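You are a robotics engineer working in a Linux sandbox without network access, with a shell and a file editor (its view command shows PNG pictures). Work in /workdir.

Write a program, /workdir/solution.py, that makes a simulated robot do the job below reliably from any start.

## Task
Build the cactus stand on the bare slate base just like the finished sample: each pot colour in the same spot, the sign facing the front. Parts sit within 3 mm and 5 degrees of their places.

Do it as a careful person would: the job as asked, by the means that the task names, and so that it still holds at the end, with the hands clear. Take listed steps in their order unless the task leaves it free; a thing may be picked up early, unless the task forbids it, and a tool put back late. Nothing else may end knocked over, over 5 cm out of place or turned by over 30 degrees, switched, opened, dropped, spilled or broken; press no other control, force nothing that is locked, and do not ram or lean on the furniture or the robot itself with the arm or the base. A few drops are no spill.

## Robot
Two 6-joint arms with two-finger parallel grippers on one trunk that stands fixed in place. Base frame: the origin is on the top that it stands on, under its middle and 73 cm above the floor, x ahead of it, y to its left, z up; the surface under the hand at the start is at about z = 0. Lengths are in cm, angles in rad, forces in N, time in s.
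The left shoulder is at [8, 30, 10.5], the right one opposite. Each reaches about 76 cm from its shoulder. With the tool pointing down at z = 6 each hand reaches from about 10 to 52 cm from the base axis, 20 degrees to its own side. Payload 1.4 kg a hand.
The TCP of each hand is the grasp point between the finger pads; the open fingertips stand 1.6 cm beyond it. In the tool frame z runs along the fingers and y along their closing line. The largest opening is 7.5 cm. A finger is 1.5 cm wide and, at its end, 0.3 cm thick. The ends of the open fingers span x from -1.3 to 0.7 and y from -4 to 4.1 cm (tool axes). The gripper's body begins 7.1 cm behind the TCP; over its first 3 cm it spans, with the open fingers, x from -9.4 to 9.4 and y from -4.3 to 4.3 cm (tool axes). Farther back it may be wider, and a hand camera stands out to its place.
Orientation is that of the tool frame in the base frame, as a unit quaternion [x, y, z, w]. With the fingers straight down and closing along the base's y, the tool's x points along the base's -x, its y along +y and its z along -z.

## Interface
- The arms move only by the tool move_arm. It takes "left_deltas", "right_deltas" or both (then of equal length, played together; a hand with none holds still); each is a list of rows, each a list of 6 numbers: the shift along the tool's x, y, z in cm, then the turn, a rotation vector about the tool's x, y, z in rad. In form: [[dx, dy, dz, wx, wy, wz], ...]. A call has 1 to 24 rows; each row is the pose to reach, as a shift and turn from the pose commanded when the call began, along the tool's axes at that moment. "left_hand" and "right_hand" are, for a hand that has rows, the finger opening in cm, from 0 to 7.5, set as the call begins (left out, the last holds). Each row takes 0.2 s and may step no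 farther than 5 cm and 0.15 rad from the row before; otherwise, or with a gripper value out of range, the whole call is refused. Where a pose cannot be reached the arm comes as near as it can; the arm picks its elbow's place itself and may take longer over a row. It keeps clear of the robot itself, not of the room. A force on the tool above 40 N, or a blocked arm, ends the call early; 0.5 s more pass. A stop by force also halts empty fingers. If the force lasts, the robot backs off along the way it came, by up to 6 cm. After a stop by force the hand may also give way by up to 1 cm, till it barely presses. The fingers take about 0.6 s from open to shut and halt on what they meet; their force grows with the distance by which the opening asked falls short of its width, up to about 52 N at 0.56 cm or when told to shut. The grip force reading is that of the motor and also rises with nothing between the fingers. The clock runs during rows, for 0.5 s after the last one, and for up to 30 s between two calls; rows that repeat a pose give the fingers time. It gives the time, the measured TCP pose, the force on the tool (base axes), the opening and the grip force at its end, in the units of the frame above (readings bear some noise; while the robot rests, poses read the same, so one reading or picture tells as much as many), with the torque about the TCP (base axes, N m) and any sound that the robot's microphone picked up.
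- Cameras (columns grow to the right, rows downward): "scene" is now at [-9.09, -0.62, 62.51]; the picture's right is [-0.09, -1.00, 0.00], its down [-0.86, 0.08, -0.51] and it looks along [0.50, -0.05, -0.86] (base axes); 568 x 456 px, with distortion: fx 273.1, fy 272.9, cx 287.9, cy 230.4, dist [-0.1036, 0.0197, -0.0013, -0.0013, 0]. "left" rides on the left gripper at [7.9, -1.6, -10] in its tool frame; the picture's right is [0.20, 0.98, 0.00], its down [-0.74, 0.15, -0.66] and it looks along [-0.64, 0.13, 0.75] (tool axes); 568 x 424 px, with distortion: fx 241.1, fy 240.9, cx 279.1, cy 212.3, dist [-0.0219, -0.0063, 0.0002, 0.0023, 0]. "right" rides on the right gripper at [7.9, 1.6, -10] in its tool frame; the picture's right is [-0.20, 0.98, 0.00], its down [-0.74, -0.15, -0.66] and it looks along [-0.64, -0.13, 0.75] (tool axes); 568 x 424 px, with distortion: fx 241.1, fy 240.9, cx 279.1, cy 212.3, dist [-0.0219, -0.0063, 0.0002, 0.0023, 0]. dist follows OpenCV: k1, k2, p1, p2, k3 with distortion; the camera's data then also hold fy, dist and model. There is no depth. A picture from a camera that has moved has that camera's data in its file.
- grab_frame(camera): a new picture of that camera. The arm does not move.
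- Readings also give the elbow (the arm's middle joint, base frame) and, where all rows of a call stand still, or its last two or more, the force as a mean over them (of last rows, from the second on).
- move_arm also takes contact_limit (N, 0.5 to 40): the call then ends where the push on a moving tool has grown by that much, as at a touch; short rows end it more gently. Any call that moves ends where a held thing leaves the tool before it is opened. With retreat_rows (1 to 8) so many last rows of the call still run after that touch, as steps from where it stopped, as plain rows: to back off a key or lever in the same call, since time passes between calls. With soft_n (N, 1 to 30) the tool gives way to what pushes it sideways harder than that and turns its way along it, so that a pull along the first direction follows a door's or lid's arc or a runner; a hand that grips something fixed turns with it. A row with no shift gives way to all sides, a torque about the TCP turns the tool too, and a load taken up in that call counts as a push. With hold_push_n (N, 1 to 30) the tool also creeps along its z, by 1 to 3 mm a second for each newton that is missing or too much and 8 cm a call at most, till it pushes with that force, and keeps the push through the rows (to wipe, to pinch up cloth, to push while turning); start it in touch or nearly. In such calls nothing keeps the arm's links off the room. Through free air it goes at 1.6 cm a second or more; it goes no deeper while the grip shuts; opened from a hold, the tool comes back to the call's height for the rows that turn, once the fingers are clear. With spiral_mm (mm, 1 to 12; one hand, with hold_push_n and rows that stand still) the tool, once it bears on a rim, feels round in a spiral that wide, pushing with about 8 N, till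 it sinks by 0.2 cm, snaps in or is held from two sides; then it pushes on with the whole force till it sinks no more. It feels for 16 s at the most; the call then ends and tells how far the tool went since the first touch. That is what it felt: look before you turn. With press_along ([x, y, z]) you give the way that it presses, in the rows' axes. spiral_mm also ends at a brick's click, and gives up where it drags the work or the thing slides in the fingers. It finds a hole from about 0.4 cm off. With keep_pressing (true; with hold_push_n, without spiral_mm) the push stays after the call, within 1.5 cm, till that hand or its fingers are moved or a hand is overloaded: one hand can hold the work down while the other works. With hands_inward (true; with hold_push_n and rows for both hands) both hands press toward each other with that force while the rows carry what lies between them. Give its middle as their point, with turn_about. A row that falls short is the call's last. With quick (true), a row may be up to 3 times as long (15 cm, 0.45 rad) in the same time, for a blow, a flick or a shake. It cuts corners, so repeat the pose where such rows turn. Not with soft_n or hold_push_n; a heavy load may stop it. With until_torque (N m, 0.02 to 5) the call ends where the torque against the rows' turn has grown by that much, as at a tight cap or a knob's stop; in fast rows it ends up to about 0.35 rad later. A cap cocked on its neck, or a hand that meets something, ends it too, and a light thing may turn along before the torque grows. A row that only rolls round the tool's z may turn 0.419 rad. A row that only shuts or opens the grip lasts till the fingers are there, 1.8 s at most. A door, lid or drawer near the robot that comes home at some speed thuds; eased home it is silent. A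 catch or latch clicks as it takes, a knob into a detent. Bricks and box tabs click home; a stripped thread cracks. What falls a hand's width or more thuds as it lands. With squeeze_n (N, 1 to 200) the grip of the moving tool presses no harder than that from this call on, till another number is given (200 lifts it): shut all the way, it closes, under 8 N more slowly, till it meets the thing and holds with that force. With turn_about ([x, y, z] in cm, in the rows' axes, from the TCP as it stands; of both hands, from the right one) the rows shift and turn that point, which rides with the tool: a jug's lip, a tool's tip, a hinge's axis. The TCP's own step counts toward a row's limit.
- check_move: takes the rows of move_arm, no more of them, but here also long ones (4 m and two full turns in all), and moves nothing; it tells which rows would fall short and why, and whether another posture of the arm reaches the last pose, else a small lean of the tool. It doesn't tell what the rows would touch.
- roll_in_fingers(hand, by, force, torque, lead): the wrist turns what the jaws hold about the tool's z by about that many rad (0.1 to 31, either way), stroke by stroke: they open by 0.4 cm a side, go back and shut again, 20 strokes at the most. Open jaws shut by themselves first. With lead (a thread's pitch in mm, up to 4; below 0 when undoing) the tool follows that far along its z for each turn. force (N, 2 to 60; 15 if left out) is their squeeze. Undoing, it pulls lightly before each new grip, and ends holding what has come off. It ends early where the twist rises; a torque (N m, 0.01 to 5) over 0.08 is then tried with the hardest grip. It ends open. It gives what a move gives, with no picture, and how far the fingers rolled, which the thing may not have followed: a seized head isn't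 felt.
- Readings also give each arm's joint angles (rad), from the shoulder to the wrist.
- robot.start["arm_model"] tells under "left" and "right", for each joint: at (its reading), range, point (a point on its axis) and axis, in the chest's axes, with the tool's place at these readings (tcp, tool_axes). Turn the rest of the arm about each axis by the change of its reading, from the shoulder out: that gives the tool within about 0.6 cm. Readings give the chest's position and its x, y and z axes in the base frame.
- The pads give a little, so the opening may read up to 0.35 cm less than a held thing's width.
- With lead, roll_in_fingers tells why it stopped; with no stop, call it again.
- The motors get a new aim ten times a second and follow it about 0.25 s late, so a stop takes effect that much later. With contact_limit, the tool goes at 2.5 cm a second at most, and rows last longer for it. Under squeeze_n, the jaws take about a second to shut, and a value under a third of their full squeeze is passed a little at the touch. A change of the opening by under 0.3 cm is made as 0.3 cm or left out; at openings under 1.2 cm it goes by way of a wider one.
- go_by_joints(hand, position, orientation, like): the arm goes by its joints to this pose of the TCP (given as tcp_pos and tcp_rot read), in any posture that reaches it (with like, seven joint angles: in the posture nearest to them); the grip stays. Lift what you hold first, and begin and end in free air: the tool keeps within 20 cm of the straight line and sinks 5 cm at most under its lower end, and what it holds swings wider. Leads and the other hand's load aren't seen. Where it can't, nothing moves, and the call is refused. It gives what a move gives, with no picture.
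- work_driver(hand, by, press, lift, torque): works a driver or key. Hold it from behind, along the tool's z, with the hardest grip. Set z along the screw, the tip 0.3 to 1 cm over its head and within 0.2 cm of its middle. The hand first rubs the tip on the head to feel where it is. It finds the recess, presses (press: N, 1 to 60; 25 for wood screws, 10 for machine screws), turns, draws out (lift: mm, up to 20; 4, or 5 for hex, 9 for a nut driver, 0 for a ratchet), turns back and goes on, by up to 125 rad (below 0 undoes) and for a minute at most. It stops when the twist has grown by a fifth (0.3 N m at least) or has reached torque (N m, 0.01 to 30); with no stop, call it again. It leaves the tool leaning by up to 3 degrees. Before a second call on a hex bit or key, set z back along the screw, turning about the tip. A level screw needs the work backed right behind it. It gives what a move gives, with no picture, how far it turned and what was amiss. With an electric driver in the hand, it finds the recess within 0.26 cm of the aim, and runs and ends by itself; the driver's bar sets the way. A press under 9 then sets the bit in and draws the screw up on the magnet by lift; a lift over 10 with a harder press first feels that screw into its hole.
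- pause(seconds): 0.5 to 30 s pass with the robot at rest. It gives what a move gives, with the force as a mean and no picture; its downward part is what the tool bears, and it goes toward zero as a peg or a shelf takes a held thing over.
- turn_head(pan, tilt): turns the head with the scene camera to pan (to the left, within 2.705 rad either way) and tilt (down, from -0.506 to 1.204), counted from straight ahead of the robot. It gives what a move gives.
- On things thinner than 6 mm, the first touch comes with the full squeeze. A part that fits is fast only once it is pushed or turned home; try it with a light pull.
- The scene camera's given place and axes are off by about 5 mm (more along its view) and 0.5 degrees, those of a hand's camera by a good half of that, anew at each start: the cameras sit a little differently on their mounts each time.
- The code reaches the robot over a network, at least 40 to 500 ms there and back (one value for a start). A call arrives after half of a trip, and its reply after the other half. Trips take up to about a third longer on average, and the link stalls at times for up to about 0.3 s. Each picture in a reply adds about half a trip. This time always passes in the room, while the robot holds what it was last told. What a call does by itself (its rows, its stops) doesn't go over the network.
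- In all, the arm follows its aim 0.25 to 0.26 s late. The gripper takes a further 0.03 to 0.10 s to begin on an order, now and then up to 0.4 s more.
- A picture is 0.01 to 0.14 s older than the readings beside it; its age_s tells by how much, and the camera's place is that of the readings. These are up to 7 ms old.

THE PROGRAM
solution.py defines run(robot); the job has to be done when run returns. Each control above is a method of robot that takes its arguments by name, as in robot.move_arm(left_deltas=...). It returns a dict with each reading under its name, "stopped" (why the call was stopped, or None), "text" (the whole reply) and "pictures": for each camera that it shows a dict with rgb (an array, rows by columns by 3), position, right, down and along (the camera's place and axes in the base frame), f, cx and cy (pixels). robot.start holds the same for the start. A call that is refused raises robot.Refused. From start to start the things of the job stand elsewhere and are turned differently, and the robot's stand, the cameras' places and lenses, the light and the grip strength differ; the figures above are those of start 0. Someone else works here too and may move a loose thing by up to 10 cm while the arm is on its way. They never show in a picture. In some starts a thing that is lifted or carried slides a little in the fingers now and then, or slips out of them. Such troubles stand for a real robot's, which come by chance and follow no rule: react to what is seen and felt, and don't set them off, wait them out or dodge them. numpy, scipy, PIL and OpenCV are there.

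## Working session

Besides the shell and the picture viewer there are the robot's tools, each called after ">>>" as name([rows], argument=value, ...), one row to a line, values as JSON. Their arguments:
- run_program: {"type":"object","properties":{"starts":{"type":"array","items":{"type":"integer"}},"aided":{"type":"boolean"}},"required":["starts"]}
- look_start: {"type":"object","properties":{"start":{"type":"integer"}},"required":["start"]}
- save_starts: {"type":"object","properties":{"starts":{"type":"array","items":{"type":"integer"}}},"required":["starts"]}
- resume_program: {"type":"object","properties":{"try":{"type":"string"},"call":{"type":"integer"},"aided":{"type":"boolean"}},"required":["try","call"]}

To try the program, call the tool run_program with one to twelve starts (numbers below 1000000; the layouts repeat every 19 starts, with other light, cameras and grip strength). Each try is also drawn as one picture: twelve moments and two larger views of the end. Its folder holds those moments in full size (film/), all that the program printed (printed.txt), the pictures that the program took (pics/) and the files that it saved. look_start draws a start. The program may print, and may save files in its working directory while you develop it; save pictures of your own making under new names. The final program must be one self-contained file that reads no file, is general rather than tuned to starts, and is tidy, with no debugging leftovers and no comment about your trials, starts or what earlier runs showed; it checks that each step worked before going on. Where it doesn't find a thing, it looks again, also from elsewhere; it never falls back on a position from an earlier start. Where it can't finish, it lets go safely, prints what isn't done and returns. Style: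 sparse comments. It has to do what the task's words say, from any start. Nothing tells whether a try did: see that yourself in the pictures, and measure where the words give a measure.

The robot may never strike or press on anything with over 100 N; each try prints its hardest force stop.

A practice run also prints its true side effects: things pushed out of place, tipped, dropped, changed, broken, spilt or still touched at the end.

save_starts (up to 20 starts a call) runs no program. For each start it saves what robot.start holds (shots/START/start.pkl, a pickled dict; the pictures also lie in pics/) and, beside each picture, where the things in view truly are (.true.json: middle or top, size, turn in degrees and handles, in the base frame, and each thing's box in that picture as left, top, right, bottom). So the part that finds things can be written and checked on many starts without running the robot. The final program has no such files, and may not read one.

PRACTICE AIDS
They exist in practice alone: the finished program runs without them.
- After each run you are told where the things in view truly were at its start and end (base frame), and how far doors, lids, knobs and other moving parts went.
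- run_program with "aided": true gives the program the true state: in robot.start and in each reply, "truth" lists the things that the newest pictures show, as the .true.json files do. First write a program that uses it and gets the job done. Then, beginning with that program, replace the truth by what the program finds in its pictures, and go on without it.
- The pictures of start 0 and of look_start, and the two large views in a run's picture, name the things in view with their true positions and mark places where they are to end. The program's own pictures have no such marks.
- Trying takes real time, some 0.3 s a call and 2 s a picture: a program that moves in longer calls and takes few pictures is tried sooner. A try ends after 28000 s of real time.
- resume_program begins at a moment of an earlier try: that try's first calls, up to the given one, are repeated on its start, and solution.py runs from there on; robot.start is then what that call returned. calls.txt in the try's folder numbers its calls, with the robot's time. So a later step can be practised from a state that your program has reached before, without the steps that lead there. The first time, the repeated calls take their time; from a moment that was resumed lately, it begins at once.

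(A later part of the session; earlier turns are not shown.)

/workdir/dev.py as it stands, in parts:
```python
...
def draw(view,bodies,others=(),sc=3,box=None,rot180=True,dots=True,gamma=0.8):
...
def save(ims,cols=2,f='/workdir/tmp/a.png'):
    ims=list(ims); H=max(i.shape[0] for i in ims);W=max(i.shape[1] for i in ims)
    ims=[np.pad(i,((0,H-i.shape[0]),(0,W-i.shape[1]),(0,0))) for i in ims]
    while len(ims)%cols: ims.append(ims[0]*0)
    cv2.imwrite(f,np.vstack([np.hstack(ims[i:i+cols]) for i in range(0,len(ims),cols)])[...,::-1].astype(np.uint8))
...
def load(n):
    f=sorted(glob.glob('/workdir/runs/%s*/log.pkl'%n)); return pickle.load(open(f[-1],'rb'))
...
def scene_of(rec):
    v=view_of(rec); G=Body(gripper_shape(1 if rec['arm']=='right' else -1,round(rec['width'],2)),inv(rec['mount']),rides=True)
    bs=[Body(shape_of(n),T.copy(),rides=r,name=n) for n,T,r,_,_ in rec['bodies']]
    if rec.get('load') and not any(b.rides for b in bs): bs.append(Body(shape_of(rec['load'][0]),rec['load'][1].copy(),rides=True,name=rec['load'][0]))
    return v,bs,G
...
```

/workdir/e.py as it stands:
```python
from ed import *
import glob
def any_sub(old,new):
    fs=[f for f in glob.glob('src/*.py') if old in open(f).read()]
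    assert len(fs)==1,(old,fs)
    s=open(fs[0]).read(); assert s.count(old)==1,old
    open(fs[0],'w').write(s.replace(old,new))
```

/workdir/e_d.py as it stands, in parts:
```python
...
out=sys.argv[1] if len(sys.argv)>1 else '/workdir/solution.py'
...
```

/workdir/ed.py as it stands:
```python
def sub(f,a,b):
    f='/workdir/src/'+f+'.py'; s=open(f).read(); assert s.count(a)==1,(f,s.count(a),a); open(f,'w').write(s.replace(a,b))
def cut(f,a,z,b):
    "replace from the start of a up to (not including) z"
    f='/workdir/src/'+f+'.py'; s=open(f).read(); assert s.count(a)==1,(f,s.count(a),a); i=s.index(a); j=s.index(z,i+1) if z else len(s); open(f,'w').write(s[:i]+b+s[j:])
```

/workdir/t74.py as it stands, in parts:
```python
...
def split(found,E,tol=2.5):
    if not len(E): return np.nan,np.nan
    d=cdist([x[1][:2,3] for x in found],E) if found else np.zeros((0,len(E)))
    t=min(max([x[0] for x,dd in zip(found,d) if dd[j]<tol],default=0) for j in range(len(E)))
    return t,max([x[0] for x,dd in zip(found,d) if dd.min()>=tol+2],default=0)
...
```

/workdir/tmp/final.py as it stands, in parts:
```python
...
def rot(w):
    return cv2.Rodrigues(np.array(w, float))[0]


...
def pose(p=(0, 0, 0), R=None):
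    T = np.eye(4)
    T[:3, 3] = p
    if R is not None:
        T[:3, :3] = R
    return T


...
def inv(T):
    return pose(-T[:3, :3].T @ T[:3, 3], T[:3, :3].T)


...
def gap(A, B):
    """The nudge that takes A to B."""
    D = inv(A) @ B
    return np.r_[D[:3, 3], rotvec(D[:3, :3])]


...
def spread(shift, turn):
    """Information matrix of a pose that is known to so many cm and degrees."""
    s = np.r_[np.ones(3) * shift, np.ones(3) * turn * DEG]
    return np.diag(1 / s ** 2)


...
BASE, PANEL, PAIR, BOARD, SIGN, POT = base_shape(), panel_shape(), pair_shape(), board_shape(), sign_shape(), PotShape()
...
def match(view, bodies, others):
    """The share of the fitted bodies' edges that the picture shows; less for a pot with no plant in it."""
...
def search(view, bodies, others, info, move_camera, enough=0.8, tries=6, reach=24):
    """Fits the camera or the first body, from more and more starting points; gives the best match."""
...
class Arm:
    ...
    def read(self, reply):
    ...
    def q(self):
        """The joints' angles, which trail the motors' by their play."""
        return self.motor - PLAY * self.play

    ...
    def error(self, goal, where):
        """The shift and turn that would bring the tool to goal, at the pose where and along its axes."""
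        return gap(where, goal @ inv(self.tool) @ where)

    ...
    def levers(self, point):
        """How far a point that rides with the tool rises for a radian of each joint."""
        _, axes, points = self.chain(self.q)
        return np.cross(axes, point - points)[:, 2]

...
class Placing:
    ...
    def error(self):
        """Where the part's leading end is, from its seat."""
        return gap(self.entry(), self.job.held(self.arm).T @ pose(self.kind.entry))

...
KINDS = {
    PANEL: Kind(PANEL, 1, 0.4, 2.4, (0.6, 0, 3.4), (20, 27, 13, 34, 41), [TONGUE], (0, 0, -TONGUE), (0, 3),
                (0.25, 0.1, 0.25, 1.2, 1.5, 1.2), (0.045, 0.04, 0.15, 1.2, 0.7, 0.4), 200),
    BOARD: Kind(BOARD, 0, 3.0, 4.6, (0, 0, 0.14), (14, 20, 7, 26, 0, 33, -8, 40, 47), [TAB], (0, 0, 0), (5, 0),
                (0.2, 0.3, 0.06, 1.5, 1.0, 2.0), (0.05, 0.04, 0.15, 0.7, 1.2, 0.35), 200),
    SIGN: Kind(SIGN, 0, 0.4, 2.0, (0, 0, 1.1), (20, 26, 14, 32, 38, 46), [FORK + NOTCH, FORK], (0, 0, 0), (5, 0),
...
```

```bash
cd /workdir && python t74.py 1.55; python t74.py 0.6
```

```text
base 0.68 median 0.82 low [(220, 0.48, 0.52), (184, 0.62, 0.56), (182, 0.63, 0.55), (191, 0.69, 0.56), (223, 0.7, 0.53)] false med 0.58 [(214, 0.65), (195, 0.62), (200, 0.62)] min margin -0.04
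rack 0.62 median 0.84 low [(184, 0.59, 0.62), (220, 0.68, 0.53), (191, 0.7, 0.52), (222, 0.73, 0.59), (182, 0.74, 0.54)] false med 0.53 [(184, 0.62), (138, 0.6), (145, 0.59)] min margin -0.03
holder 0.62 median 0.84 low [(218, 0.77, 0.48), (216, 0.78, 0.46), (194, 0.78, 0.43), (215, 0.79, 0.46), (187, 0.79, 0.51)] false med 0.48 [(213, 0.58), (203, 0.54), (207, 0.54)] min margin 0.26
sample 0.58 median 0.79 low [(209, 0.68, 0.55), (210, 0.69, 0.43), (138, 0.69, 0.43), (134, 0.71, 0.42), (221, 0.73, 0.45)] false med 0.48 [(209, 0.55), (214, 0.53), (157, 0.53)] min margin 0.13
boards 0.56 median 0.76 low [(145, 0.0, 0.63), (197, 0.0, 0.61), (191, 0.0, 0.53), (184, 0.0, 0.55), (218, 0.0, 0.59)] false med 0.55 [(185, 0.68), (145, 0.63), (205, 0.61)] min margin -0.63
pots 0.45 median 0.59 low [(182, 0.0, 0.6), (163, 0.0, 0.6), (228, 0.0, 0.53), (220, 0.28, 0.48), (184, 0.39, 0.54)] false med 0.55 [(225, 0.72), (206, 0.72), (149, 0.71)] min margin -0.60
base 0.68 median 0.81 low [(220, 0.66, 0.47), (182, 0.74, 0.52), (192, 0.74, 0.54), (216, 0.75, 0.53), (210, 0.75, 0.5)] false med 0.54 [(214, 0.6), (200, 0.58), (221, 0.57)] min margin 0.18
rack 0.62 median 0.79 low [(210, 0.68, 0.46), (184, 0.71, 0.46), (223, 0.71, 0.47), (227, 0.72, 0.49), (228, 0.72, 0.44)] false med 0.48 [(216, 0.54), (151, 0.53), (202, 0.53)] min margin 0.22
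holder 0.62 median 0.80 low [(216, 0.72, 0.41), (227, 0.74, 0.41), (220, 0.75, 0.42), (182, 0.75, 0.45), (194, 0.77, 0.4)] false med 0.43 [(222, 0.47), (179, 0.47), (213, 0.47)] min margin 0.31
sample 0.58 median 0.74 low [(209, 0.63, 0.52), (210, 0.63, 0.41), (134, 0.64, 0.41), (223, 0.65, 0.44), (143, 0.67, 0.46)] false med 0.46 [(209, 0.52), (138, 0.5), (195, 0.49)] min margin 0.10
boards 0.56 median 0.79 low [(220, 0.39, 0.44), (184, 0.56, 0.44), (203, 0.58, 0.41), (222, 0.61, 0.45), (216, 0.65, 0.44)] false med 0.46 [(205, 0.58), (183, 0.57), (145, 0.56)] min margin -0.05
pots 0.45 median 0.60 low [(182, 0.0, 0.45), (163, 0.0, 0.54), (220, 0.34, 0.43), (184, 0.51, 0.51), (183, 0.52, 0.46)] false med 0.50 [(206, 0.71), (149, 0.7), (187, 0.7)] min margin -0.54
```

```bash
cd /workdir && python - <<'EOF'
from e import *
any_sub("0.45 if self.built else 0.68","0.45 if self.built else 0.64")
EOF
cat > near.py <<'EOF'
import re,sys,glob,collections,numpy as np
for f in sorted(glob.glob('runs/%s*/log.txt'%sys.argv[1])):
    txt=open(f).read(); L=txt.splitlines(); out=[]
    g=lambda l,k: float(re.search(r' %s=(-?[\d.]+)'%k,l)[1])
    cal=[g(l,'score') for l in L if ' calibrate ' in l]
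    st=[g(l,'score') for l in L if re.match(r'\d+ stand ',l)]
    out.append('cal %d/%d'%(sum(c>.7 for c in cal),len(cal))); out.append('stand min %.2f (%d<.6)'%(min(st),sum(s<.6 for s in st)))
    out.append('sample %s'%[g(l,'score') for l in L if re.match(r'\d+ sample ',l)])
    out.append('surveys %d'%sum(' survey ' in l for l in L))
    bad=[(l.split()[2]+l.split()[3][:2],g(l,'score')) for l in L if ' placed ' in l and 'ok=0' in l]
    if bad: out.append('unseen %s'%bad)
    low=[(l.split()[2],g(l,'score')) for l in L if re.match(r'\d+ part ',l) and g(l,'score')<0.55]
    if low: out.append('lowpart %s'%low)
    n=collections.Counter(); cur=None
    for l in L:
        m=re.search(r'snapshot \d+ (panel\S*|board\S*|pot\S*|sign)',l)
        if m: cur=m[1]
        if ' aligned ' in l: n[cur]+=1
    many={k:v for k,v in n.items() if v>(3 if k=='sign' else 2)}
    if many: out.append('tries %s'%many)
    print(f[5:17],*out)
EOF
python near.py 043; python near.py 045
```

```text
043_start205 cal 16/16 stand min 0.74 (0<.6) sample [0.97] surveys 1
043_start206 cal 16/16 stand min 0.75 (0<.6) sample [0.98] surveys 1
043_start207 cal 16/16 stand min 0.73 (0<.6) sample [0.96] surveys 7 lowpart [('board', 0.0), ('pot', 0.48)] tries {'pot_0_-1': 8}
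043_start208 cal 16/16 stand min 0.73 (0<.6) sample [0.99] surveys 1
043_start209 cal 16/16 stand min 0.69 (0<.6) sample [0.99] surveys 5
043_start210 cal 16/16 stand min 0.68 (0<.6) sample [0.94] surveys 3 unseen [('signr', 0.47)] lowpart [('pot', 0.08), ('pot', 0.0)]
043_start211 cal 16/16 stand min 0.72 (0<.6) sample [0.91] surveys 2 lowpart [('pot', 0.53), ('pot', 0.41)] tries {'panel_-1': 5}
043_start212 cal 16/16 stand min 0.72 (0<.6) sample [0.96] surveys 1 lowpart [('pot', 0.53)]
043_start213 cal 16/16 stand min 0.68 (0<.6) sample [0.98] surveys 1
043_start214 cal 16/16 stand min 0.74 (0<.6) sample [0.96] surveys 2
043_start215 cal 16/16 stand min 0.72 (0<.6) sample [0.99] surveys 1 lowpart [('sign', 0.53)]
043_start217 cal 21/24 stand min 0.73 (0<.6) sample [0.94] surveys 2 lowpart [('pot', 0.51)]
045_start216 cal 16/16 stand min 0.72 (0<.6) sample [0.96] surveys 1
045_start218 cal 16/16 stand min 0.70 (0<.6) sample [0.95] surveys 2
045_start219 cal 16/16 stand min 0.71 (0<.6) sample [0.96] surveys 1
045_start220 cal 16/16 stand min 0.73 (0<.6) sample [0.98] surveys 19 lowpart [('pot', 0.51)]
045_start221 cal 16/16 stand min 0.74 (0<.6) sample [0.93] surveys 2 lowpart [('board', 0.07)]
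045_start222 cal 16/16 stand min 0.66 (0<.6) sample [0.95] surveys 2 lowpart [('pot', 0.03), ('sign', 0.45)]
045_start223 cal 16/16 stand min 0.66 (0<.6) sample [0.91] surveys 2 lowpart [('pot', 0.18)]
045_start224 cal 16/16 stand min 0.69 (0<.6) sample [0.99] surveys 2 lowpart [('board', 0.0), ('pot', 0.53)] tries {'panel_1': 4, 'pot_1_1': 4}
045_start225 cal 16/16 stand min 0.73 (0<.6) sample [0.98] surveys 1
045_start226 cal 16/16 stand min 0.67 (0<.6) sample [0.95] surveys 8 lowpart [('sign', 0.53), ('sign', 0.48), ('sign', 0.45)]
045_start227 cal 16/16 stand min 0.67 (0<.6) sample [0.98] surveys 2 lowpart [('panel', 0.53), ('pot', 0.35)]
045_start228 cal 16/16 stand min 0.76 (0<.6) sample [0.99] surveys 1
```

```bash
cd /workdir && awk '/snapshot .* pot_0_-1/,/snapshot .* sign/' runs/043_start207/log.txt | grep -v settle | cut -c1-150 | head -80; echo; awk '/snapshot .* sign/,/snapshot .* end/' runs/045_start226/log.txt | grep -E "part|plan|grip|aligned|press|placed" | cut -c1-150; grep " part sign" runs/045_start22[26]/log.txt runs/043_start215/log.txt | cut -c1-150
```

```text
399 snapshot 680 pot_0_-1 
400 plan ('pot', 0, -1) pot 7 r cost=0.25 lean=24. turn=0.
401 part pot 7 r score=0.92 d=[-0.1,-0.22,-0.,-0.,-0.,-0.] n=132.
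402 part pot 7 r score=0.87 d=[0.14,-0.01,-0.03,-0.,-0.01,-0.] n=126.
404 part pot 7 r score=0.78 d=[0.16,0.06,0.,-0.,-0.01,0.] n=120.
406 grip r w=1.88 e=[0.05,0.03,-0.06,-0.12,-0.08,-0.19] f=[1.,0.9,-1.2]
407 load r score=0.88 loose=5. d=[0.02,0.,-0.02,-0.01,-1.01,-0.] n=75. w=1.88
408 load r score=0.91 loose=5. d=[-0.02,0.01,-0.01,-0.,0.44,-0.] n=76. w=1.88
409 stand r score=0.9 d=[-0.35,-0.27,-0.09,-0.41,0.23,-0.11] sd=[0.06,0.05,0.02] lean=[-0.2,-0.16]
410 aside l score=0.87 all=[0.87] s2=0.84 d=[0.12,0.,-0.11,-0.,0.01,0.] sd=[0.04,0.06,0.04] n=70.
411 snapshot 703 hover 
412 load r score=0.87 loose=5. d=[0.,0.,0.01,0.09,0.16,0.] n=72. w=1.88
413 stand r score=0.9 d=[0.08,0.22,0.04,0.28,-0.12,0.12] sd=[0.05,0.04,0.02] lean=[-0.11,-0.13]
414 aside l score=0.77 all=[0.77] s2=0.84 d=[-0.02,-0.,0.01,-0.04,0.,0.] sd=[0.04,0.06,0.04] n=66.
417 load r score=0.91 loose=5. d=[-0.02,-0.03,-0.,-0.31,0.37,-0.] n=75. w=1.88
418 stand r score=0.91 d=[0.08,-0.09,0.03,-0.15,-0.22,-0.02] sd=[0.05,0.04,0.02] lean=[-0.1,-0.22]
419 aside l score=0.76 all=[0.76] s2=0.85 d=[0.01,0.,0.01,0.04,-0.03,-0.] sd=[0.05,0.06,0.04] n=68.
422 load r score=0.93 loose=5. d=[-0.02,-0.01,-0.01,-0.22,0.23,-0.] n=73. w=1.88
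423 stand r score=0.9 d=[-0.02,0.02,0.,-0.03,0.01,0.03] sd=[0.05,0.04,0.02] lean=[-0.06,-0.38]
424 aside l score=0.81 all=[0.81] s2=0.84 d=[-0.,-0.,0.01,0.01,-0.04,-0.] sd=[0.05,0.06,0.04] n=70.
426 aligned r e=[0.05,-0.02,0.82,0.81,-0.6,-1.51] f=[1.1,0.5,-0.1]
427 tap r e=[-0.12,-0.11,0.34,0.09,0.74,-1.57] f=[0.3,-0.5,0.7]
428 tap r e=[-0.18,-0.14,0.21,-0.14,1.16,-1.57] f=[-0.2,-0.3,1.8]
429 load r score=0.93 loose=5. d=[-0.,-0.01,-0.,-0.15,-0.08,0.] n=74. w=1.88
430 stand r score=0.9 d=[-0.05,-0.04,-0.05,-0.02,0.09,-0.13] sd=[0.05,0.04,0.02] lean=[-0.05,-0.24]
431 aside l score=0.72 all=[0.72] s2=0.83 d=[0.01,0.,-0.02,-0.02,-0.01,-0.] sd=[0.05,0.06,0.04] n=65.
434 load r score=0.89 loose=5. d=[0.01,-0.,0.01,-0.11,-0.05,-0.] n=73. w=1.88
435 stand r score=0.9 d=[0.06,0.03,0.06,0.06,-0.18,-0.01] sd=[0.05,0.04,0.02] lean=[-0.03,-0.22]
436 aside l score=0.7 all=[0.7] s2=0.84 d=[-0.03,-0.,0.03,0.01,-0.01,-0.] sd=[0.05,0.06,0.04] n=66.
439 load r score=0.93 loose=5. d=[-0.01,-0.01,-0.01,-0.15,0.12,-0.] n=73. w=1.88
440 stand r score=0.89 d=[-0.01,-0.,-0.01,-0.02,-0.,-0.03] sd=[0.05,0.04,0.02] lean=[0.02,-0.3]
441 aside l score=0.68 all=[0.68] s2=0.83 d=[-0.02,-0.,0.02,-0.02,-0.,-0.] sd=[0.05,0.06,0.04] n=66.
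443 aligned r e=[0.01,-0.01,0.69,0.3,-0.69,0.36] f=[0.8,0.2,0.1]
444 tap r e=[-0.13,-0.09,0.33,-0.31,0.37,0.44] f=[-0.2,0.,0.3]
445 tap r e=[-0.18,-0.12,0.23,-0.49,0.68,0.48] f=[0.7,0.5,2.3]
446 load r score=0.9 loose=5. d=[0.,-0.01,-0.,-0.18,-0.12,0.] n=73. w=1.88
447 stand r score=0.89 d=[-0.05,-0.02,-0.04,-0.07,0.09,0.06] sd=[0.05,0.03,0.02] lean=[0.02,-0.34]
448 aside l score=0.76 all=[0.76] s2=0.83 d=[0.01,0.,-0.01,-0.02,0.01,-0.] sd=[0.05,0.06,0.04] n=70.
451 load r score=0.9 loose=5. d=[-0.,-0.02,-0.,-0.24,0.04,0.] n=73. w=1.88
452 stand r score=0.9 d=[0.06,0.03,0.05,-0.04,-0.12,0.15] sd=[0.04,0.03,0.02] lean=[0.09,-0.2]
453 aside l score=0.83 all=[0.83] s2=0.83 d=[-0.01,-0.,0.02,-0.03,0.02,-0.] sd=[0.05,0.06,0.04] n=72.
456 load r score=0.91 loose=5. d=[-0.,-0.01,-0.01,-0.25,-0.06,-0.] n=73. w=1.88
457 stand r score=0.91 d=[-0.01,0.,-0.01,-0.01,0.01,0.04] sd=[0.04,0.04,0.02] lean=[0.1,-0.2]
458 aside l score=0.82 all=[0.82] s2=0.83 d=[-0.02,-0.01,0.02,-0.04,0.03,-0.] sd=[0.05,0.06,0.04] n=70.
461 aligned r e=[-0.01,0.03,0.81,0.95,-1.03,-1.45] f=[2.7,0.8,0.3]
462 tap r e=[-0.08,-0.01,0.52,0.48,-0.18,-1.46] f=[-3.4,-0.7,3.3]
463 tap r e=[-0.11,-0.02,0.49,0.41,-0.05,-1.45] f=[-2.3,-0.8,7.]
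464 load r score=0.92 loose=5. d=[0.,-0.,-0.,-0.19,-0.17,-0.] n=78. w=1.88
465 stand r score=0.89 d=[-0.06,0.08,-0.01,-0.01,0.08,0.01] sd=[0.05,0.04,0.02] lean=[0.1,-0.38]
466 aside l score=0.8 all=[0.8] s2=0.84 d=[0.08,0.01,-0.05,0.04,-0.04,0.] sd=[0.05,0.06,0.04] n=70.
469 load r score=0.8 loose=5. d=[-0.1,0.01,-0.08,-0.03,1.47,0.] n=65. w=1.88
470 stand r score=0.9 d=[0.06,-0.1,0.01,0.08,-0.08,-0.25] sd=[0.05,0.04,0.02] lean=[0.12,-0.3]
471 aside l score=0.67 all=[0.67] s2=0.84 d=[0.01,0.,-0.01,-0.01,0.01,-0.] sd=[0.05,0.06,0.04] n=69.
474 load r score=0.9 loose=5. d=[0.06,-0.01,0.08,-0.15,-0.43,0.] n=73. w=1.88
475 stand r score=0.9 d=[0.01,0.01,0.02,0.01,-0.03,-0.01] sd=[0.05,0.04,0.02] lean=[0.07,-0.32]
476 aside l score=0.8 all=[0.8] s2=0.84 d=[0.01,0.,-0.,0.04,-0.02,-0.] sd=[0.05,0.06,0.04] n=69.
478 aligned r e=[0.13,-0.,0.87,0.91,-0.78,-0.98] f=[0.5,-1.2,0.2]
479 tap r e=[-0.01,-0.08,0.4,0.15,0.54,-0.98] f=[-0.5,0.3,3.1]
480 tap r e=[-0.07,-0.11,0.24,-0.1,0.99,-0.98] f=[0.3,-0.3,2.7]
481 aside l score=0.8 all=[0.8] s2=0.78 d=[0.05,-0.,-0.02,-0.02,-0.01,-0.] sd=[0.06,0.06,0.06] n=49.
482 load r score=0.92 loose=5. d=[-0.,-0.02,-0.01,-0.11,-0.18,-0.] n=72. w=1.88
483 stand r score=0.87 d=[-0.06,-0.03,-0.04,-0.08,0.13,-0.] sd=[0.05,0.04,0.02] lean=[0.08,-0.2]
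484 aside l score=0.79 all=[0.79] s2=0.76 d=[-0.03,-0.01,0.02,-0.04,-0.01,0.] sd=[0.06,0.06,0.05] n=47.
487 load r score=0.92 loose=5. d=[0.02,-0.01,0.,-0.1,-0.46,0.] n=73. w=1.88
488 stand r score=0.9 d=[0.07,0.02,0.08,0.09,-0.26,0.04] sd=[0.05,0.04,0.02] lean=[0.07,-0.31]
489 aside l score=0.62 all=[0.62] s2=0.76 d=[-0.,0.,-0.,-0.,-0.01,0.] sd=[0.06,0.06,0.06] n=47.
492 load r score=0.93 loose=5. d=[0.01,-0.,0.,-0.08,-0.2,0.] n=73. w=1.88
493 stand r score=0.89 d=[-0.,0.,-0.03,0.05,0.05,-0.05] sd=[0.04,0.04,0.02] lean=[0.07,-0.41]
494 aside l score=0.71 all=[0.71] s2=0.77 d=[-0.01,-0.01,0.01,-0.04,-0.01,0.] sd=[0.06,0.06,0.06] n=48.
496 aligned r e=[0.03,-0.01,0.71,0.4,-1.64,0.18] f=[0.5,0.6,0.8]
497 tap r e=[-0.13,-0.09,0.29,-0.29,-0.41,0.19] f=[-0.4,0.6,1.1]
498 tap r e=[-0.17,-0.12,0.22,-0.41,-0.19,0.2] f=[1.,2.1,2.5]
499 load r score=0.93 loose=5. d=[-0.01,-0.02,-0.01,-0.25,0.2,0.] n=74. w=1.88
500 stand r score=0.91 d=[-0.02,-0.05,-0.02,-0.12,0.04,-0.01] sd=[0.04,0.03,0.02] lean=[0.08,-0.43]
501 aside l score=0.7 all=[0.7] s2=0.78 d=[-0.03,-0.,0.01,-0.,0.01,0.] sd=[0.06,0.06,0.06] n=50.
504 load r score=0.9 loose=5. d=[0.01,-0.01,0.01,-0.25,-0.26,0.] n=72. w=1.88
505 stand r score=0.91 d=[0.01,0.02,0.02,-0.01,-0.07,0.09] sd=[0.04,0.03,0.02] lean=[0.06,-0.53]
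506 aside l score=0.74 all=[0.74] s2=0.77 d=[-0.03,-0.,0.02,-0.02,-0.01,0.] sd=[0.06,0.06,0.06] n=53.
508 aligned r e=[0.03,0.04,0.87,0.75,-0.87,-0.38] f=[-1.6,-0.3,-0.5]
509 tap r e=[-0.09,-0.02,0.48,0.15,0.25,-0.37] f=[-2.2,0.1,3.3]

414 plan ('sign',) sign r cost=1.79 lean=20. turn=0. skew=0.
415 part sign r score=0.53 d=[0.31,-0.06,0.01,0.08,0.09,-0.42] n=134.
416 part sign r score=0.48 d=[0.14,-0.04,-0.01,0.11,-0.06,-0.03] n=125.
418 part sign r score=0.45 d=[0.11,-0.08,-0.05,0.16,0.03,-0.09] n=121.
420 grip r w=0.29 e=[0.02,-0.08,-0.1,0.04,-0.19,-0.12] f=[-1.9,-0.4,-0.2]
441 aligned r e=[-0.03,0.02,2.38,-0.8,-0.96,0.05] f=[-0.2,0.5,-0.7]
458 aligned r e=[0.01,-0.04,1.31,0.73,-0.16,-0.17] f=[-2.8,-0.3,-0.1]
477 aligned r e=[0.03,-0.02,1.48,-0.66,-0.96,-0.2] f=[1.,-0.5,-0.1]
483 press r e=[0.02,-0.13,0.13,0.33,1.14,0.02] f=[3.2,2.4,9.7]
485 placed sign r ok=1. score=0.85 d=[-0.04,-0.05,0.08,1.09,0.1,0.27] n=192.
runs/045_start222/log.txt:28 part sign r score=0.82 d=[0.11,-0.01,0.12,0.06,-0.09,1.81] n=200.
runs/045_start222/log.txt:415 part sign r score=0.45 d=[0.23,-0.11,-0.1,0.15,-0.05,-0.58] n=142.
runs/045_start222/log.txt:416 part sign r score=0.95 d=[-0.42,0.,0.03,-0.09,0.1,-0.1] n=142.
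runs/045_start222/log.txt:418 part sign r score=0.91 d=[0.11,-0.02,-0.08,0.3,0.17,-0.09] n=126.
runs/045_start226/log.txt:34 part sign r score=0.88 d=[0.12,-0.07,-0.11,-0.01,-0.12,2.11] n=182.
runs/045_start226/log.txt:415 part sign r score=0.53 d=[0.31,-0.06,0.01,0.08,0.09,-0.42] n=134.
runs/045_start226/log.txt:416 part sign r score=0.48 d=[0.14,-0.04,-0.01,0.11,-0.06,-0.03] n=125.
runs/045_start226/log.txt:418 part sign r score=0.45 d=[0.11,-0.08,-0.05,0.16,0.03,-0.09] n=121.
runs/043_start215/log.txt:27 part sign r score=0.92 d=[0.03,-0.08,-0.07,-0.01,-0.17,0.91] n=188.
runs/043_start215/log.txt:394 part sign r score=0.53 d=[0.1,0.06,0.07,-0.14,0.11,0.14] n=136.
runs/043_start215/log.txt:395 part sign r score=0.74 d=[0.12,-0.15,-0.23,0.34,-0.18,0.04] n=137.
runs/043_start215/log.txt:397 part sign r score=0.81 d=[-0.29,0.06,0.15,-0.31,-0.04,-0.46] n=73.
```

```bash
cd /workdir && cat > t78.py <<'EOF'
import re,glob,numpy as np
rows=[]
for f in sorted(glob.glob('runs/04[2-5]*/log.txt')):
    cur=None; taps=[]; L=open(f).read().splitlines()
    for i,l in enumerate(L):
        m=re.search(r'snapshot \d+ (panel\S*|board\S*|pot\S*|sign)',l)
        if m: cur=m[1]
        if re.match(r'\d+ tap ',l) and cur and cur.startswith('pot'):
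            e=eval(re.search(r'e=(\[.*?\])',l)[1]); F=eval(re.search(r'f=(\[.*?\])',l)[1]); taps.append((e[2],F[2]))
            if not re.match(r'\d+ tap ',L[i+1]):
                nxt=[x for x in L[i+1:i+12] if re.match(r'\d+ (press|aligned|settle) ',x)][:1]
                pr=eval(re.search(r'e=(\[.*?\])',nxt[0])[1])[2] if nxt and ' press ' in nxt[0] else None
                rows.append((f[5:17],cur,taps,pr)); taps=[]
print(len(rows))
one=[r for r in rows if len(r[2])==1]; two=[r for r in rows if len(r[2])==2]
print('first tap passes',len(one),'press',np.percentile([r[3] for r in one if r[3] is not None],[0,5,50,95,100]))
print('two taps',len(two))
h=np.array([r[2][1][0] for r in two]); print(np.histogram(h,np.arange(-.1,.8,.04)))
for r in sorted(two,key=lambda r:r[2][1][0]):
    if r[2][1][0]>0.15: print(r)
EOF
python t78.py
```

```text
223
first tap passes 167 press [-0.18 -0.05  0.03  0.11  0.18]
two taps 56
(array([1, 5, 8, 8, 8, 6, 7, 2, 3, 0, 1, 0, 1, 2, 1, 1, 2, 0, 0, 0, 0, 0]), array([-0.1 , -0.06, -0.02,  0.02,  0.06,  0.1 ,  0.14,  0.18,  0.22,
        0.26,  0.3 ,  0.34,  0.38,  0.42,  0.46,  0.5 ,  0.54,  0.58,
        0.62,  0.66,  0.7 ,  0.74,  0.78]))
('043_start207', 'pot_1_1', [(0.27, 0.8), (0.16, 2.6)], 0.04)
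('043_start207', 'pot_0_1', [(0.31, 1.6), (0.16, 2.0)], 0.07)
('042_start188', 'pot_0_-1', [(0.3, 1.6), (0.17, 3.1)], 0.04)
('043_start207', 'pot_1_-1', [(0.32, 1.6), (0.17, 2.7)], 0.12)
('042_start188', 'pot_0_-1', [(0.36, 1.5), (0.19, 3.6)], None)
('043_start207', 'pot_0_-1', [(0.34, 0.7), (0.21, 1.8)], None)
('043_start207', 'pot_0_-1', [(0.29, 1.1), (0.22, 2.5)], None)
('043_start207', 'pot_0_-1', [(0.33, 0.3), (0.23, 2.3)], None)
('043_start207', 'pot_0_-1', [(0.4, 3.1), (0.24, 2.7)], None)
('042_start202', 'pot_1_-1', [(0.4, 4.8), (0.32, 4.4)], None)
('045_start224', 'pot_1_1', [(0.5, 4.8), (0.42, 5.7)], None)
('045_start224', 'pot_1_1', [(0.48, 3.4), (0.45, 5.7)], None)
('043_start207', 'pot_0_-1', [(0.48, 3.3), (0.46, 4.8)], None)
('043_start207', 'pot_0_-1', [(0.52, 3.3), (0.49, 7.0)], None)
('043_start207', 'pot_0_-1', [(0.53, 4.5), (0.5, 6.5)], None)
('042_start192', 'pot_1_1', [(0.61, 4.7), (0.56, 4.9)], None)
('045_start224', 'pot_1_1', [(0.61, 3.9), (0.58, 6.6)], None)
```

```bash
cd /workdir && python - <<'EOF'
from e import *
any_sub('''        q = arm.motor.copy()
        q[1] -= (self.error()[2] - rim + 0.15 * (self.kind.shape is POT)) / arm.levers(point)[1]
''','''        q, pot = arm.motor.copy(), self.kind.shape is POT
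        q[1] -= (self.error()[2] - rim + 0.15 * pot) / arm.levers(point)[1]
''')
any_sub("if self.error()[2] < rim - 0.22 - 0.025 * forces[1]:","if self.error()[2] < rim - 0.22 - (0.02 if pot else 0.025 * forces[1]):")
EOF
cat > t79.py <<'EOF'
from dev import *
ims=[]
for run,idx in (('045_start226',(415,416,418)),('045_start222',(415,416))):
    L=load(run)
    for i in idx:
        v,bs,G=scene_of(L[i]); ims.append(draw(v,bs[:1],[G],sc=3,box='auto'))
save(ims,2)
EOF
python t79.py
```

```text
(no output)
```

View /workdir/tmp/a.png

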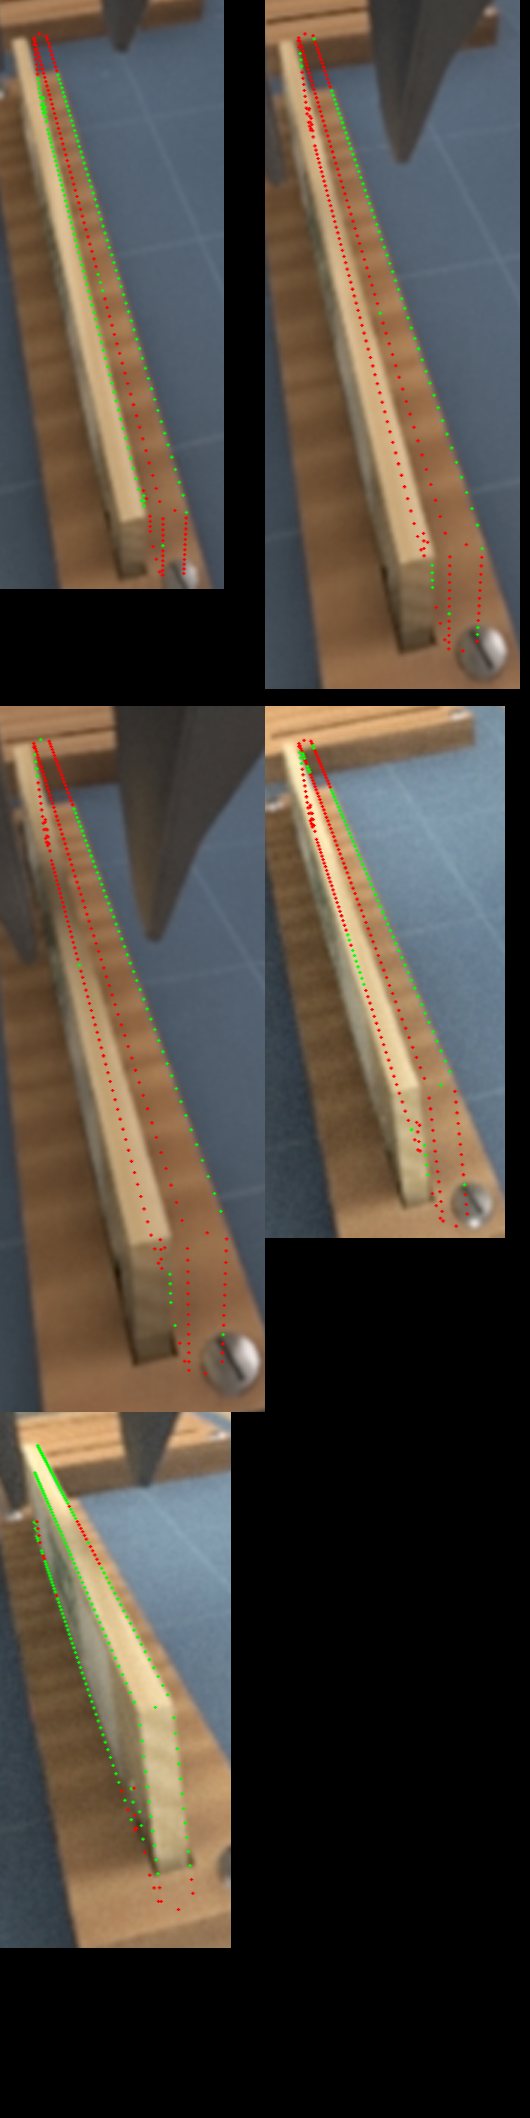

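```bash
cd /workdir && grep -n "^def search" -A75 src/c_vision.py; cat src/g_note.py; grep -h -E "^[0-9]+ part (sign|panel)" runs/04[1-5]*/log.txt | sed -E 's/.*part (sign|panel).*score=([0-9.]+).*/\1 \2/' | sort -k2 -n | head -40 | tr '\n' ';'
```

```text
289:def search(view, bodies, others, info, move_camera, enough=0.8, tries=6, reach=24):
290-    """Fits the camera or the first body, from more and more starting points; gives the best match."""
291-    rng = np.random.default_rng(1)
292-    holder = view if move_camera else bodies[0]
293-    start, found = holder.T.copy(), []
294-    if not move_camera:
295-        holder.info = info
296-    for k in range(tries + 1):
297-        holder.T = nudge(start, rng.multivariate_normal(np.zeros(6), np.linalg.inv(info)) * (k > 1))
298-        if k:
299-            seek(view, bodies, others, info, move_camera, reach, 2 + (reach > 30))
300-        fit(view, bodies, others, info if move_camera else None, origin=start)
301-        score, moved = match(view, bodies, others), gap(start, holder.T)
302-        found.append((score - 0.005 * moved @ info @ moved, score, holder.T))
303-        if found[-1][0] >= enough:
304-            break
305-    _, score, holder.T = max(found, key=lambda f: f[0])
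306-    if holder.T is not found[-1][2]:
307-        fit(view, bodies, others, info if move_camera else None, (2, 2), start)
308-    if not move_camera:
309-        holder.info = None
310-    return score


#DEBUG>
import pickle, time
np.set_printoptions(precision=2, suppress=True, linewidth=200)
LOG = []; STEPS = []; OUT = open('log.txt', 'w')
def note(tag, arm=None, view=None, bodies=(), **kw):
    rec = dict(tag=tag, kw=kw, arm=arm and arm.name)
    if arm is not None:
        rec.update(q=arm.q.copy(), aim=arm.aim.copy(), tool=arm.tool, mount=arm.mount.copy(), width=arm.width, play=arm.play.copy(), errors=arm.errors.copy(), force=arm.force, torque=arm.torque, motor=arm.motor.copy())
    if view is not None:
        rec.update(rgb=view.rgb.astype(np.uint8), cam=(view.f, view.c, view.dist, view.told, view.T.copy()),
                   bodies=[(b.name, b.T.copy(), b.rides, b.seen, b.shown) for b in bodies], load=arm and arm.load and (arm.load.name, arm.load.T.copy()))
    LOG.append(rec)
    def f(v):
        try: return np.array2string(np.asarray(v, float).round(2), separator=',').replace(' ', '')
        except Exception: return str(v)
    print(len(LOG) - 1, tag, arm.name[0] if arm else '', *[f'{k}={f(v)}' for k, v in kw.items()], file=OUT, flush=True)
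def dump():
    pickle.dump(LOG, open('log.pkl', 'wb')); pickle.dump(STEPS, open('steps.pkl', 'wb'))
#<DEBUG
panel 0.12;panel 0.12;panel 0.13;panel 0.13;panel 0.14;panel 0.14;panel 0.14;panel 0.15;panel 0.2;panel 0.21;panel 0.23;panel 0.23;panel 0.23;panel 0.23;panel 0.23;panel 0.23;panel 0.24;panel 0.26;panel 0.31;panel 0.32;panel 0.34;panel 0.34;panel 0.43;panel 0.43;panel 0.44;panel 0.45;panel 0.45;panel 0.45;sign 0.45;sign 0.45;panel 0.46;sign 0.47;sign 0.48;sign 0.49;sign 0.51;panel 0.53;sign 0.53;sign 0.53;sign 0.53;sign 0.55;
```

```bash
cd /workdir && cat > t80.py <<'EOF'
from dev import *
from multiprocessing import Pool
def one(d):
    L=pickle.load(open(d+'/log.pkl','rb')); out=[]; prev=None
    for i,r in enumerate(L):
        t=r['tag'].split()
        if t[0]=='plan': k=0
        if t[0]=='part' and t[1] in ('sign','panel') and any(x['tag'].startswith('plan') for x in L[max(i-6,0):i]):
            k+=1; doubt=(0.45,0.15,0.05,0.05)[min(k-1,3)]
            if r['kw']['score']>=0.72: continue
            v,bs,G=scene_of(r); part=bs[0]; dd=np.array(r['kw']['d'])/[1,1,1,57,57,57]; T=part.T.copy()
            before=T@inv(pose(dd[:3],rot(dd[3:])))
            kind=KINDS[part.shape]; lean=0.5+1.5*doubt if part.shape is PANEL else .5
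            info=spread([0.1+0.6*doubt,0.1+(0.15 if part.shape is SIGN else .6)*doubt,0.1+0.15*doubt],[lean,.5,.3+3*doubt])
            res=[]
            for off in (0,.5,-.5,1,-1):
                part.T=before@pose(off*np.eye(3)[kind.across])
                s=search(v,[part],[G],info,False,.8,1,14); res.append('%.2f@%+.2f'%(s,gap(T,part.T)[kind.across]))
            out.append('%s %d %s k%d log %.2f | %s'%(d[5:],i,t[1],k,r['kw']['score'],' '.join(res)))
    return out
if __name__=='__main__':
    with Pool(2) as p:
        for o in p.map(one,[d for d in sorted(glob.glob('runs/04[135]_start*'))]):
            for l in o: print(l)
EOF
time python t80.py > tmp/t80.txt; wc -l tmp/t80.txt; sort -k6 -n tmp/t80.txt | head -70
```

```text
38 tmp/t80.txt
045_start222 415 sign k1 log 0.45 | 0.36@+0.00 0.35@+0.01 0.89@-0.57 0.36@+0.01 0.41@-1.28
045_start226 418 sign k3 log 0.45 | 0.75@-0.57 0.31@+0.26 0.76@-0.58 0.30@+0.27 0.49@-1.14
041_start190 391 sign k2 log 0.47 | 0.36@+0.02 0.38@+0.03 0.75@-0.56 0.26@+0.95 0.50@-1.27
045_start226 416 sign k2 log 0.48 | 0.90@-0.65 0.65@+0.21 0.89@-0.65 0.65@+0.22 0.66@-1.63
041_start190 390 sign k1 log 0.51 | 0.35@+0.01 0.37@+0.01 0.78@-0.67 0.36@+0.04 0.45@-1.37
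043_start215 394 sign k1 log 0.53 | 0.70@-0.08 0.70@-0.07 0.91@-0.51 0.69@-0.07 0.91@-0.51
045_start226 415 sign k1 log 0.53 | 0.88@-0.76 0.87@-0.77 0.87@-0.77 0.66@+0.03 0.69@-1.80
045_start227 79 panel k1 log 0.53 | 0.54@+0.02 0.58@+0.12 0.55@+0.01 0.00@+2.22 0.56@+0.01
041_start186 376 sign k3 log 0.55 | 0.45@+0.10 0.45@+0.18 0.89@-0.26 0.27@+0.95 0.62@-1.22
045_start218 66 panel k1 log 0.57 | 0.57@-0.03 0.07@+1.82 0.57@-0.03 0.06@+2.52 0.64@-0.19
045_start218 69 panel k3 log 0.58 | 0.59@-0.02 0.59@+0.02 0.57@-0.06 0.36@+0.51 0.17@-0.78
045_start222 68 panel k1 log 0.58 | 0.56@-0.00 0.56@+0.00 0.56@-0.01 0.56@+0.01 0.56@-0.01
043_start205 69 panel k3 log 0.59 | 0.54@+0.07 0.53@+0.10 0.41@-0.11 0.27@+0.52 0.32@-0.71
043_start205 67 panel k2 log 0.60 | 0.60@+0.01 0.64@+0.07 0.07@-1.04 0.61@+0.10 0.02@-1.63
043_start208 66 panel k1 log 0.62 | 0.65@-0.13 0.64@-0.13 0.66@-0.14 0.03@+1.85 0.66@-0.14
043_start214 67 panel k1 log 0.62 | 0.64@-0.00 0.49@+0.02 0.53@-0.01 0.31@+2.48 0.54@-0.02
045_start216 67 panel k2 log 0.62 | 0.62@+0.01 0.61@+0.07 0.62@-0.02 0.59@+0.60 0.65@-0.06
045_start221 68 panel k2 log 0.65 | 0.68@-0.01 0.73@-0.06 0.63@-0.05 0.72@-0.02 0.23@-1.10
041_start191 468 sign k1 log 0.66 | 0.61@-0.01 0.45@+0.22 0.61@-0.01 0.45@+0.22 0.59@-0.04
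045_start218 67 panel k2 log 0.66 | 0.66@+0.00 0.68@+0.08 0.08@-1.17 0.64@+0.13 0.06@-1.31
041_start186 65 panel k1 log 0.67 | 0.68@+0.00 0.68@+0.01 0.68@+0.00 0.58@+0.19 0.69@-0.00
041_start188 67 panel k1 log 0.67 | 0.68@+0.00 0.69@+0.04 0.68@+0.01 0.70@+0.04 0.68@-0.00
045_start228 61 panel k1 log 0.67 | 0.68@+0.00 0.68@+0.01 0.67@-0.00 0.69@+0.01 0.67@-0.00
043_start205 30 panel k1 log 0.69 | 0.68@-0.01 0.72@+0.02 0.72@+0.02 0.68@+0.00 0.74@+0.02
043_start214 70 panel k3 log 0.69 | 0.69@-0.00 0.64@+0.15 0.35@-0.44 0.46@+0.44 0.32@-0.63
043_start215 67 panel k1 log 0.69 | 0.82@-0.20 0.83@-0.20 0.82@-0.20 0.82@-0.20 0.82@-0.20
045_start221 67 panel k1 log 0.69 | 0.71@+0.00 0.71@+0.01 0.71@+0.00 0.71@+0.01 0.71@+0.00
045_start223 66 panel k1 log 0.69 | 0.72@+0.00 0.30@+0.54 0.71@-0.00 0.29@+0.58 0.71@+0.00
045_start226 74 panel k2 log 0.69 | 0.70@+0.01 0.70@+0.04 0.71@-0.01 0.68@+0.04 0.42@-0.37
041_start186 66 panel k2 log 0.70 | 0.71@-0.00 0.72@+0.01 0.70@-0.01 0.72@+0.01 0.47@-0.67
041_start194 68 panel k1 log 0.70 | 0.71@+0.01 0.71@+0.01 0.70@-0.03 0.71@+0.02 0.69@-0.03
043_start212 33 panel k3 log 0.70 | 0.73@-0.00 0.74@+0.01 0.72@-0.01 0.43@+0.49 0.71@-0.01
045_start216 66 panel k1 log 0.70 | 0.78@-0.34 0.78@-0.34 0.79@-0.34 0.77@-0.34 0.82@-0.33
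045_start220 78 panel k1 log 0.70 | 0.74@-0.35 0.74@-0.35 0.74@-0.35 0.74@-0.34 0.76@-0.35
043_start210 68 panel k2 log 0.71 | 0.74@-0.02 0.74@+0.00 0.74@-0.02 0.47@+0.47 0.75@-0.03
043_start210 70 panel k3 log 0.71 | 0.72@-0.00 0.72@+0.00 0.73@-0.01 0.72@+0.01 0.41@-0.49
045_start221 392 sign k2 log 0.71 | 0.83@+0.09 0.83@+0.09 0.82@+0.08 0.46@+0.36 0.36@-0.82
045_start222 71 panel k3 log 0.72 | 0.74@+0.00 0.75@+0.01 0.73@-0.01 0.24@+0.75 0.17@-0.97
real	0m40.222s
user	1m6.728s
sys	0m7.301s
```

```bash
cd /workdir && grep -n "def watch_part" -A 60 src/k_job.py && cat t80.py
```

```text
157:    def watch_part(self, arm, part, doubt, enough=None):
158-        """Finds a loose part near where it should be; doubt is 1 for a first look."""
159-        view = arm.picture()
160-        before, others = part.T.copy(), [arm.fingers()] + [b for b in self.things.values() if b is not part]
161-        turn = 0.01 if part.shape is POT else 0.3 + 3 * doubt
162-        tilt = 0.1 if part.shape is POT else 0.5
163-        lean = 0.5 + 1.5 * doubt if part.shape in (PANEL, PAIR) else tilt
164-        along = 0.1 + (0.15 if part.shape is SIGN and part.studied else 0.6) * doubt
165-        info = spread([0.1 + 0.6 * doubt, along, 0.1 + 0.15 * doubt], [lean, tilt, turn])
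166-        enough = enough or (0.65 if KINDS[part.shape].edge_on else 0.75)
167-        need = enough - (0.33 if part.shape is POT else 0.25)
168-        score = search(view, [part], others, info, False, enough, *((6, 40) if doubt > 0.5 else (1, 14)))
169-        note("part " + part.name, arm, view, [part], score=score, d=gap(before, part.T) * [1, 1, 1, 57, 57, 57], n=part.shown)  #DEBUG
170-        if score < need:
171-            part.T = before
172-        return score >= need
173-
174-    def study(self, part, *mates):
175-        """Looks at a part from where its pose shows best; its mates stand fixed to it."""
176-        tried, before = [], part.T
177-        for _ in range(3):
178-            arm = self.look_over([part], (20, 26), tried)
179-            part.studied = bool(arm) and self.watch_part(arm, part, 1.0, 0.85)
180-            if part.studied:
181-                shift = flat_pose(*part.T[:2, 3], yaw_of(part.T)) @ inv(flat_pose(*before[:2, 3], yaw_of(before)))
182-                for b in mates:
183-                    b.T, b.studied = shift @ b.T, True
184-                return
185-
186-    def study_panels(self):
187-        """Finds both panels at once, so that neither is taken for the other."""
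188-        self.study(*self.racked)
189-        pair = self.things.pop("panels")
190-        for y in (RACK_Y, -RACK_Y):
191-            self.add("panel", PANEL, pair.T @ pose((0, y, RACK_TOP))).studied = pair.studied
192-
193-    def take(self, part, plan):
194-        kind, arm, grasp, part.T = KINDS[part.shape], plan.arm, plan.grasp, plan.start
195-        self.attempt = (arm, part.T @ grasp)
196-        for span, doubt in ((7.0, 0.45 if part.studied and kind.edge_on else 1.0), (2.5, 0.15)):
197-            self.travel(arm, self.stand_off(arm, part.T @ grasp, span, plan.opening), 0.3 * span - 0.25, plan.opening)
198-            if not self.watch_part(arm, part, doubt):
199-                part.tint, part.studied, part.missed = None, False, part.missed + 1
200-                self.empty.append((part.shape, part.T))
201-                raise Trouble(f"the {part.name} isn't where it was")
202-        tip = pose(apply(part.T, kind.tip), part.T[:3, :3])
203-        for span in (1.4, 0.3) if plan.opening < kind.opening else (0.3,):
204-            arm.glide(backed(part.T @ grasp, span + 0.1), 0.8)
205-            arm.settle(backed(part.T @ grasp, span), tip, np.array(kind.take) * [1, 1, 3, 1, 1, 1], 4)
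206-            self.watch_part(arm, part, 0.05)
207-        if arm.settle(part.T @ grasp, tip, kind.take) > 3.5:
208-            raise Trouble(f"the fingers don't get round the {part.name}")
209-        within = inv(arm.tool) @ part.T
210-        arm.grip(0, squeeze_n=kind.squeeze)
211-        note("grip", arm, w=arm.width, e=gap(inv(grasp), within) * [1, 1, 1, 57, 57, 57], f=arm.force)  #DEBUG
212-        if not kind.fills(arm.width):
213-            arm.grip(plan.opening)
214-            arm.glide(backed(arm.tool, 2.5))
215-            raise Trouble(f"the {part.name} wasn't gripped")
216-        del self.things[part.name]
217-        arm.load = Body(part.shape, inv(arm.mount) @ kind.pinched(within), rides=True, name=part.name)
from dev import *
from multiprocessing import Pool
def one(d):
    L=pickle.load(open(d+'/log.pkl','rb')); out=[]; prev=None
    for i,r in enumerate(L):
        t=r['tag'].split()
        if t[0]=='plan': k=0
        if t[0]=='part' and t[1] in ('sign','panel') and any(x['tag'].startswith('plan') for x in L[max(i-6,0):i]):
            k+=1; doubt=(0.45,0.15,0.05,0.05)[min(k-1,3)]
            if r['kw']['score']>=0.72: continue
            v,bs,G=scene_of(r); part=bs[0]; dd=np.array(r['kw']['d'])/[1,1,1,57,57,57]; T=part.T.copy()
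            before=T@inv(pose(dd[:3],rot(dd[3:])))
            kind=KINDS[part.shape]; lean=0.5+1.5*doubt if part.shape is PANEL else .5
            info=spread([0.1+0.6*doubt,0.1+(0.15 if part.shape is SIGN else .6)*doubt,0.1+0.15*doubt],[lean,.5,.3+3*doubt])
            res=[]
            for off in (0,.5,-.5,1,-1):
                part.T=before@pose(off*np.eye(3)[kind.across])
                s=search(v,[part],[G],info,False,.8,1,14); res.append('%.2f@%+.2f'%(s,gap(T,part.T)[kind.across]))
            out.append('%s %d %s k%d log %.2f | %s'%(d[5:],i,t[1],k,r['kw']['score'],' '.join(res)))
    return out
if __name__=='__main__':
    with Pool(2) as p:
        for o in p.map(one,[d for d in sorted(glob.glob('runs/04[135]_start*'))]):
            for l in o: print(l)
```

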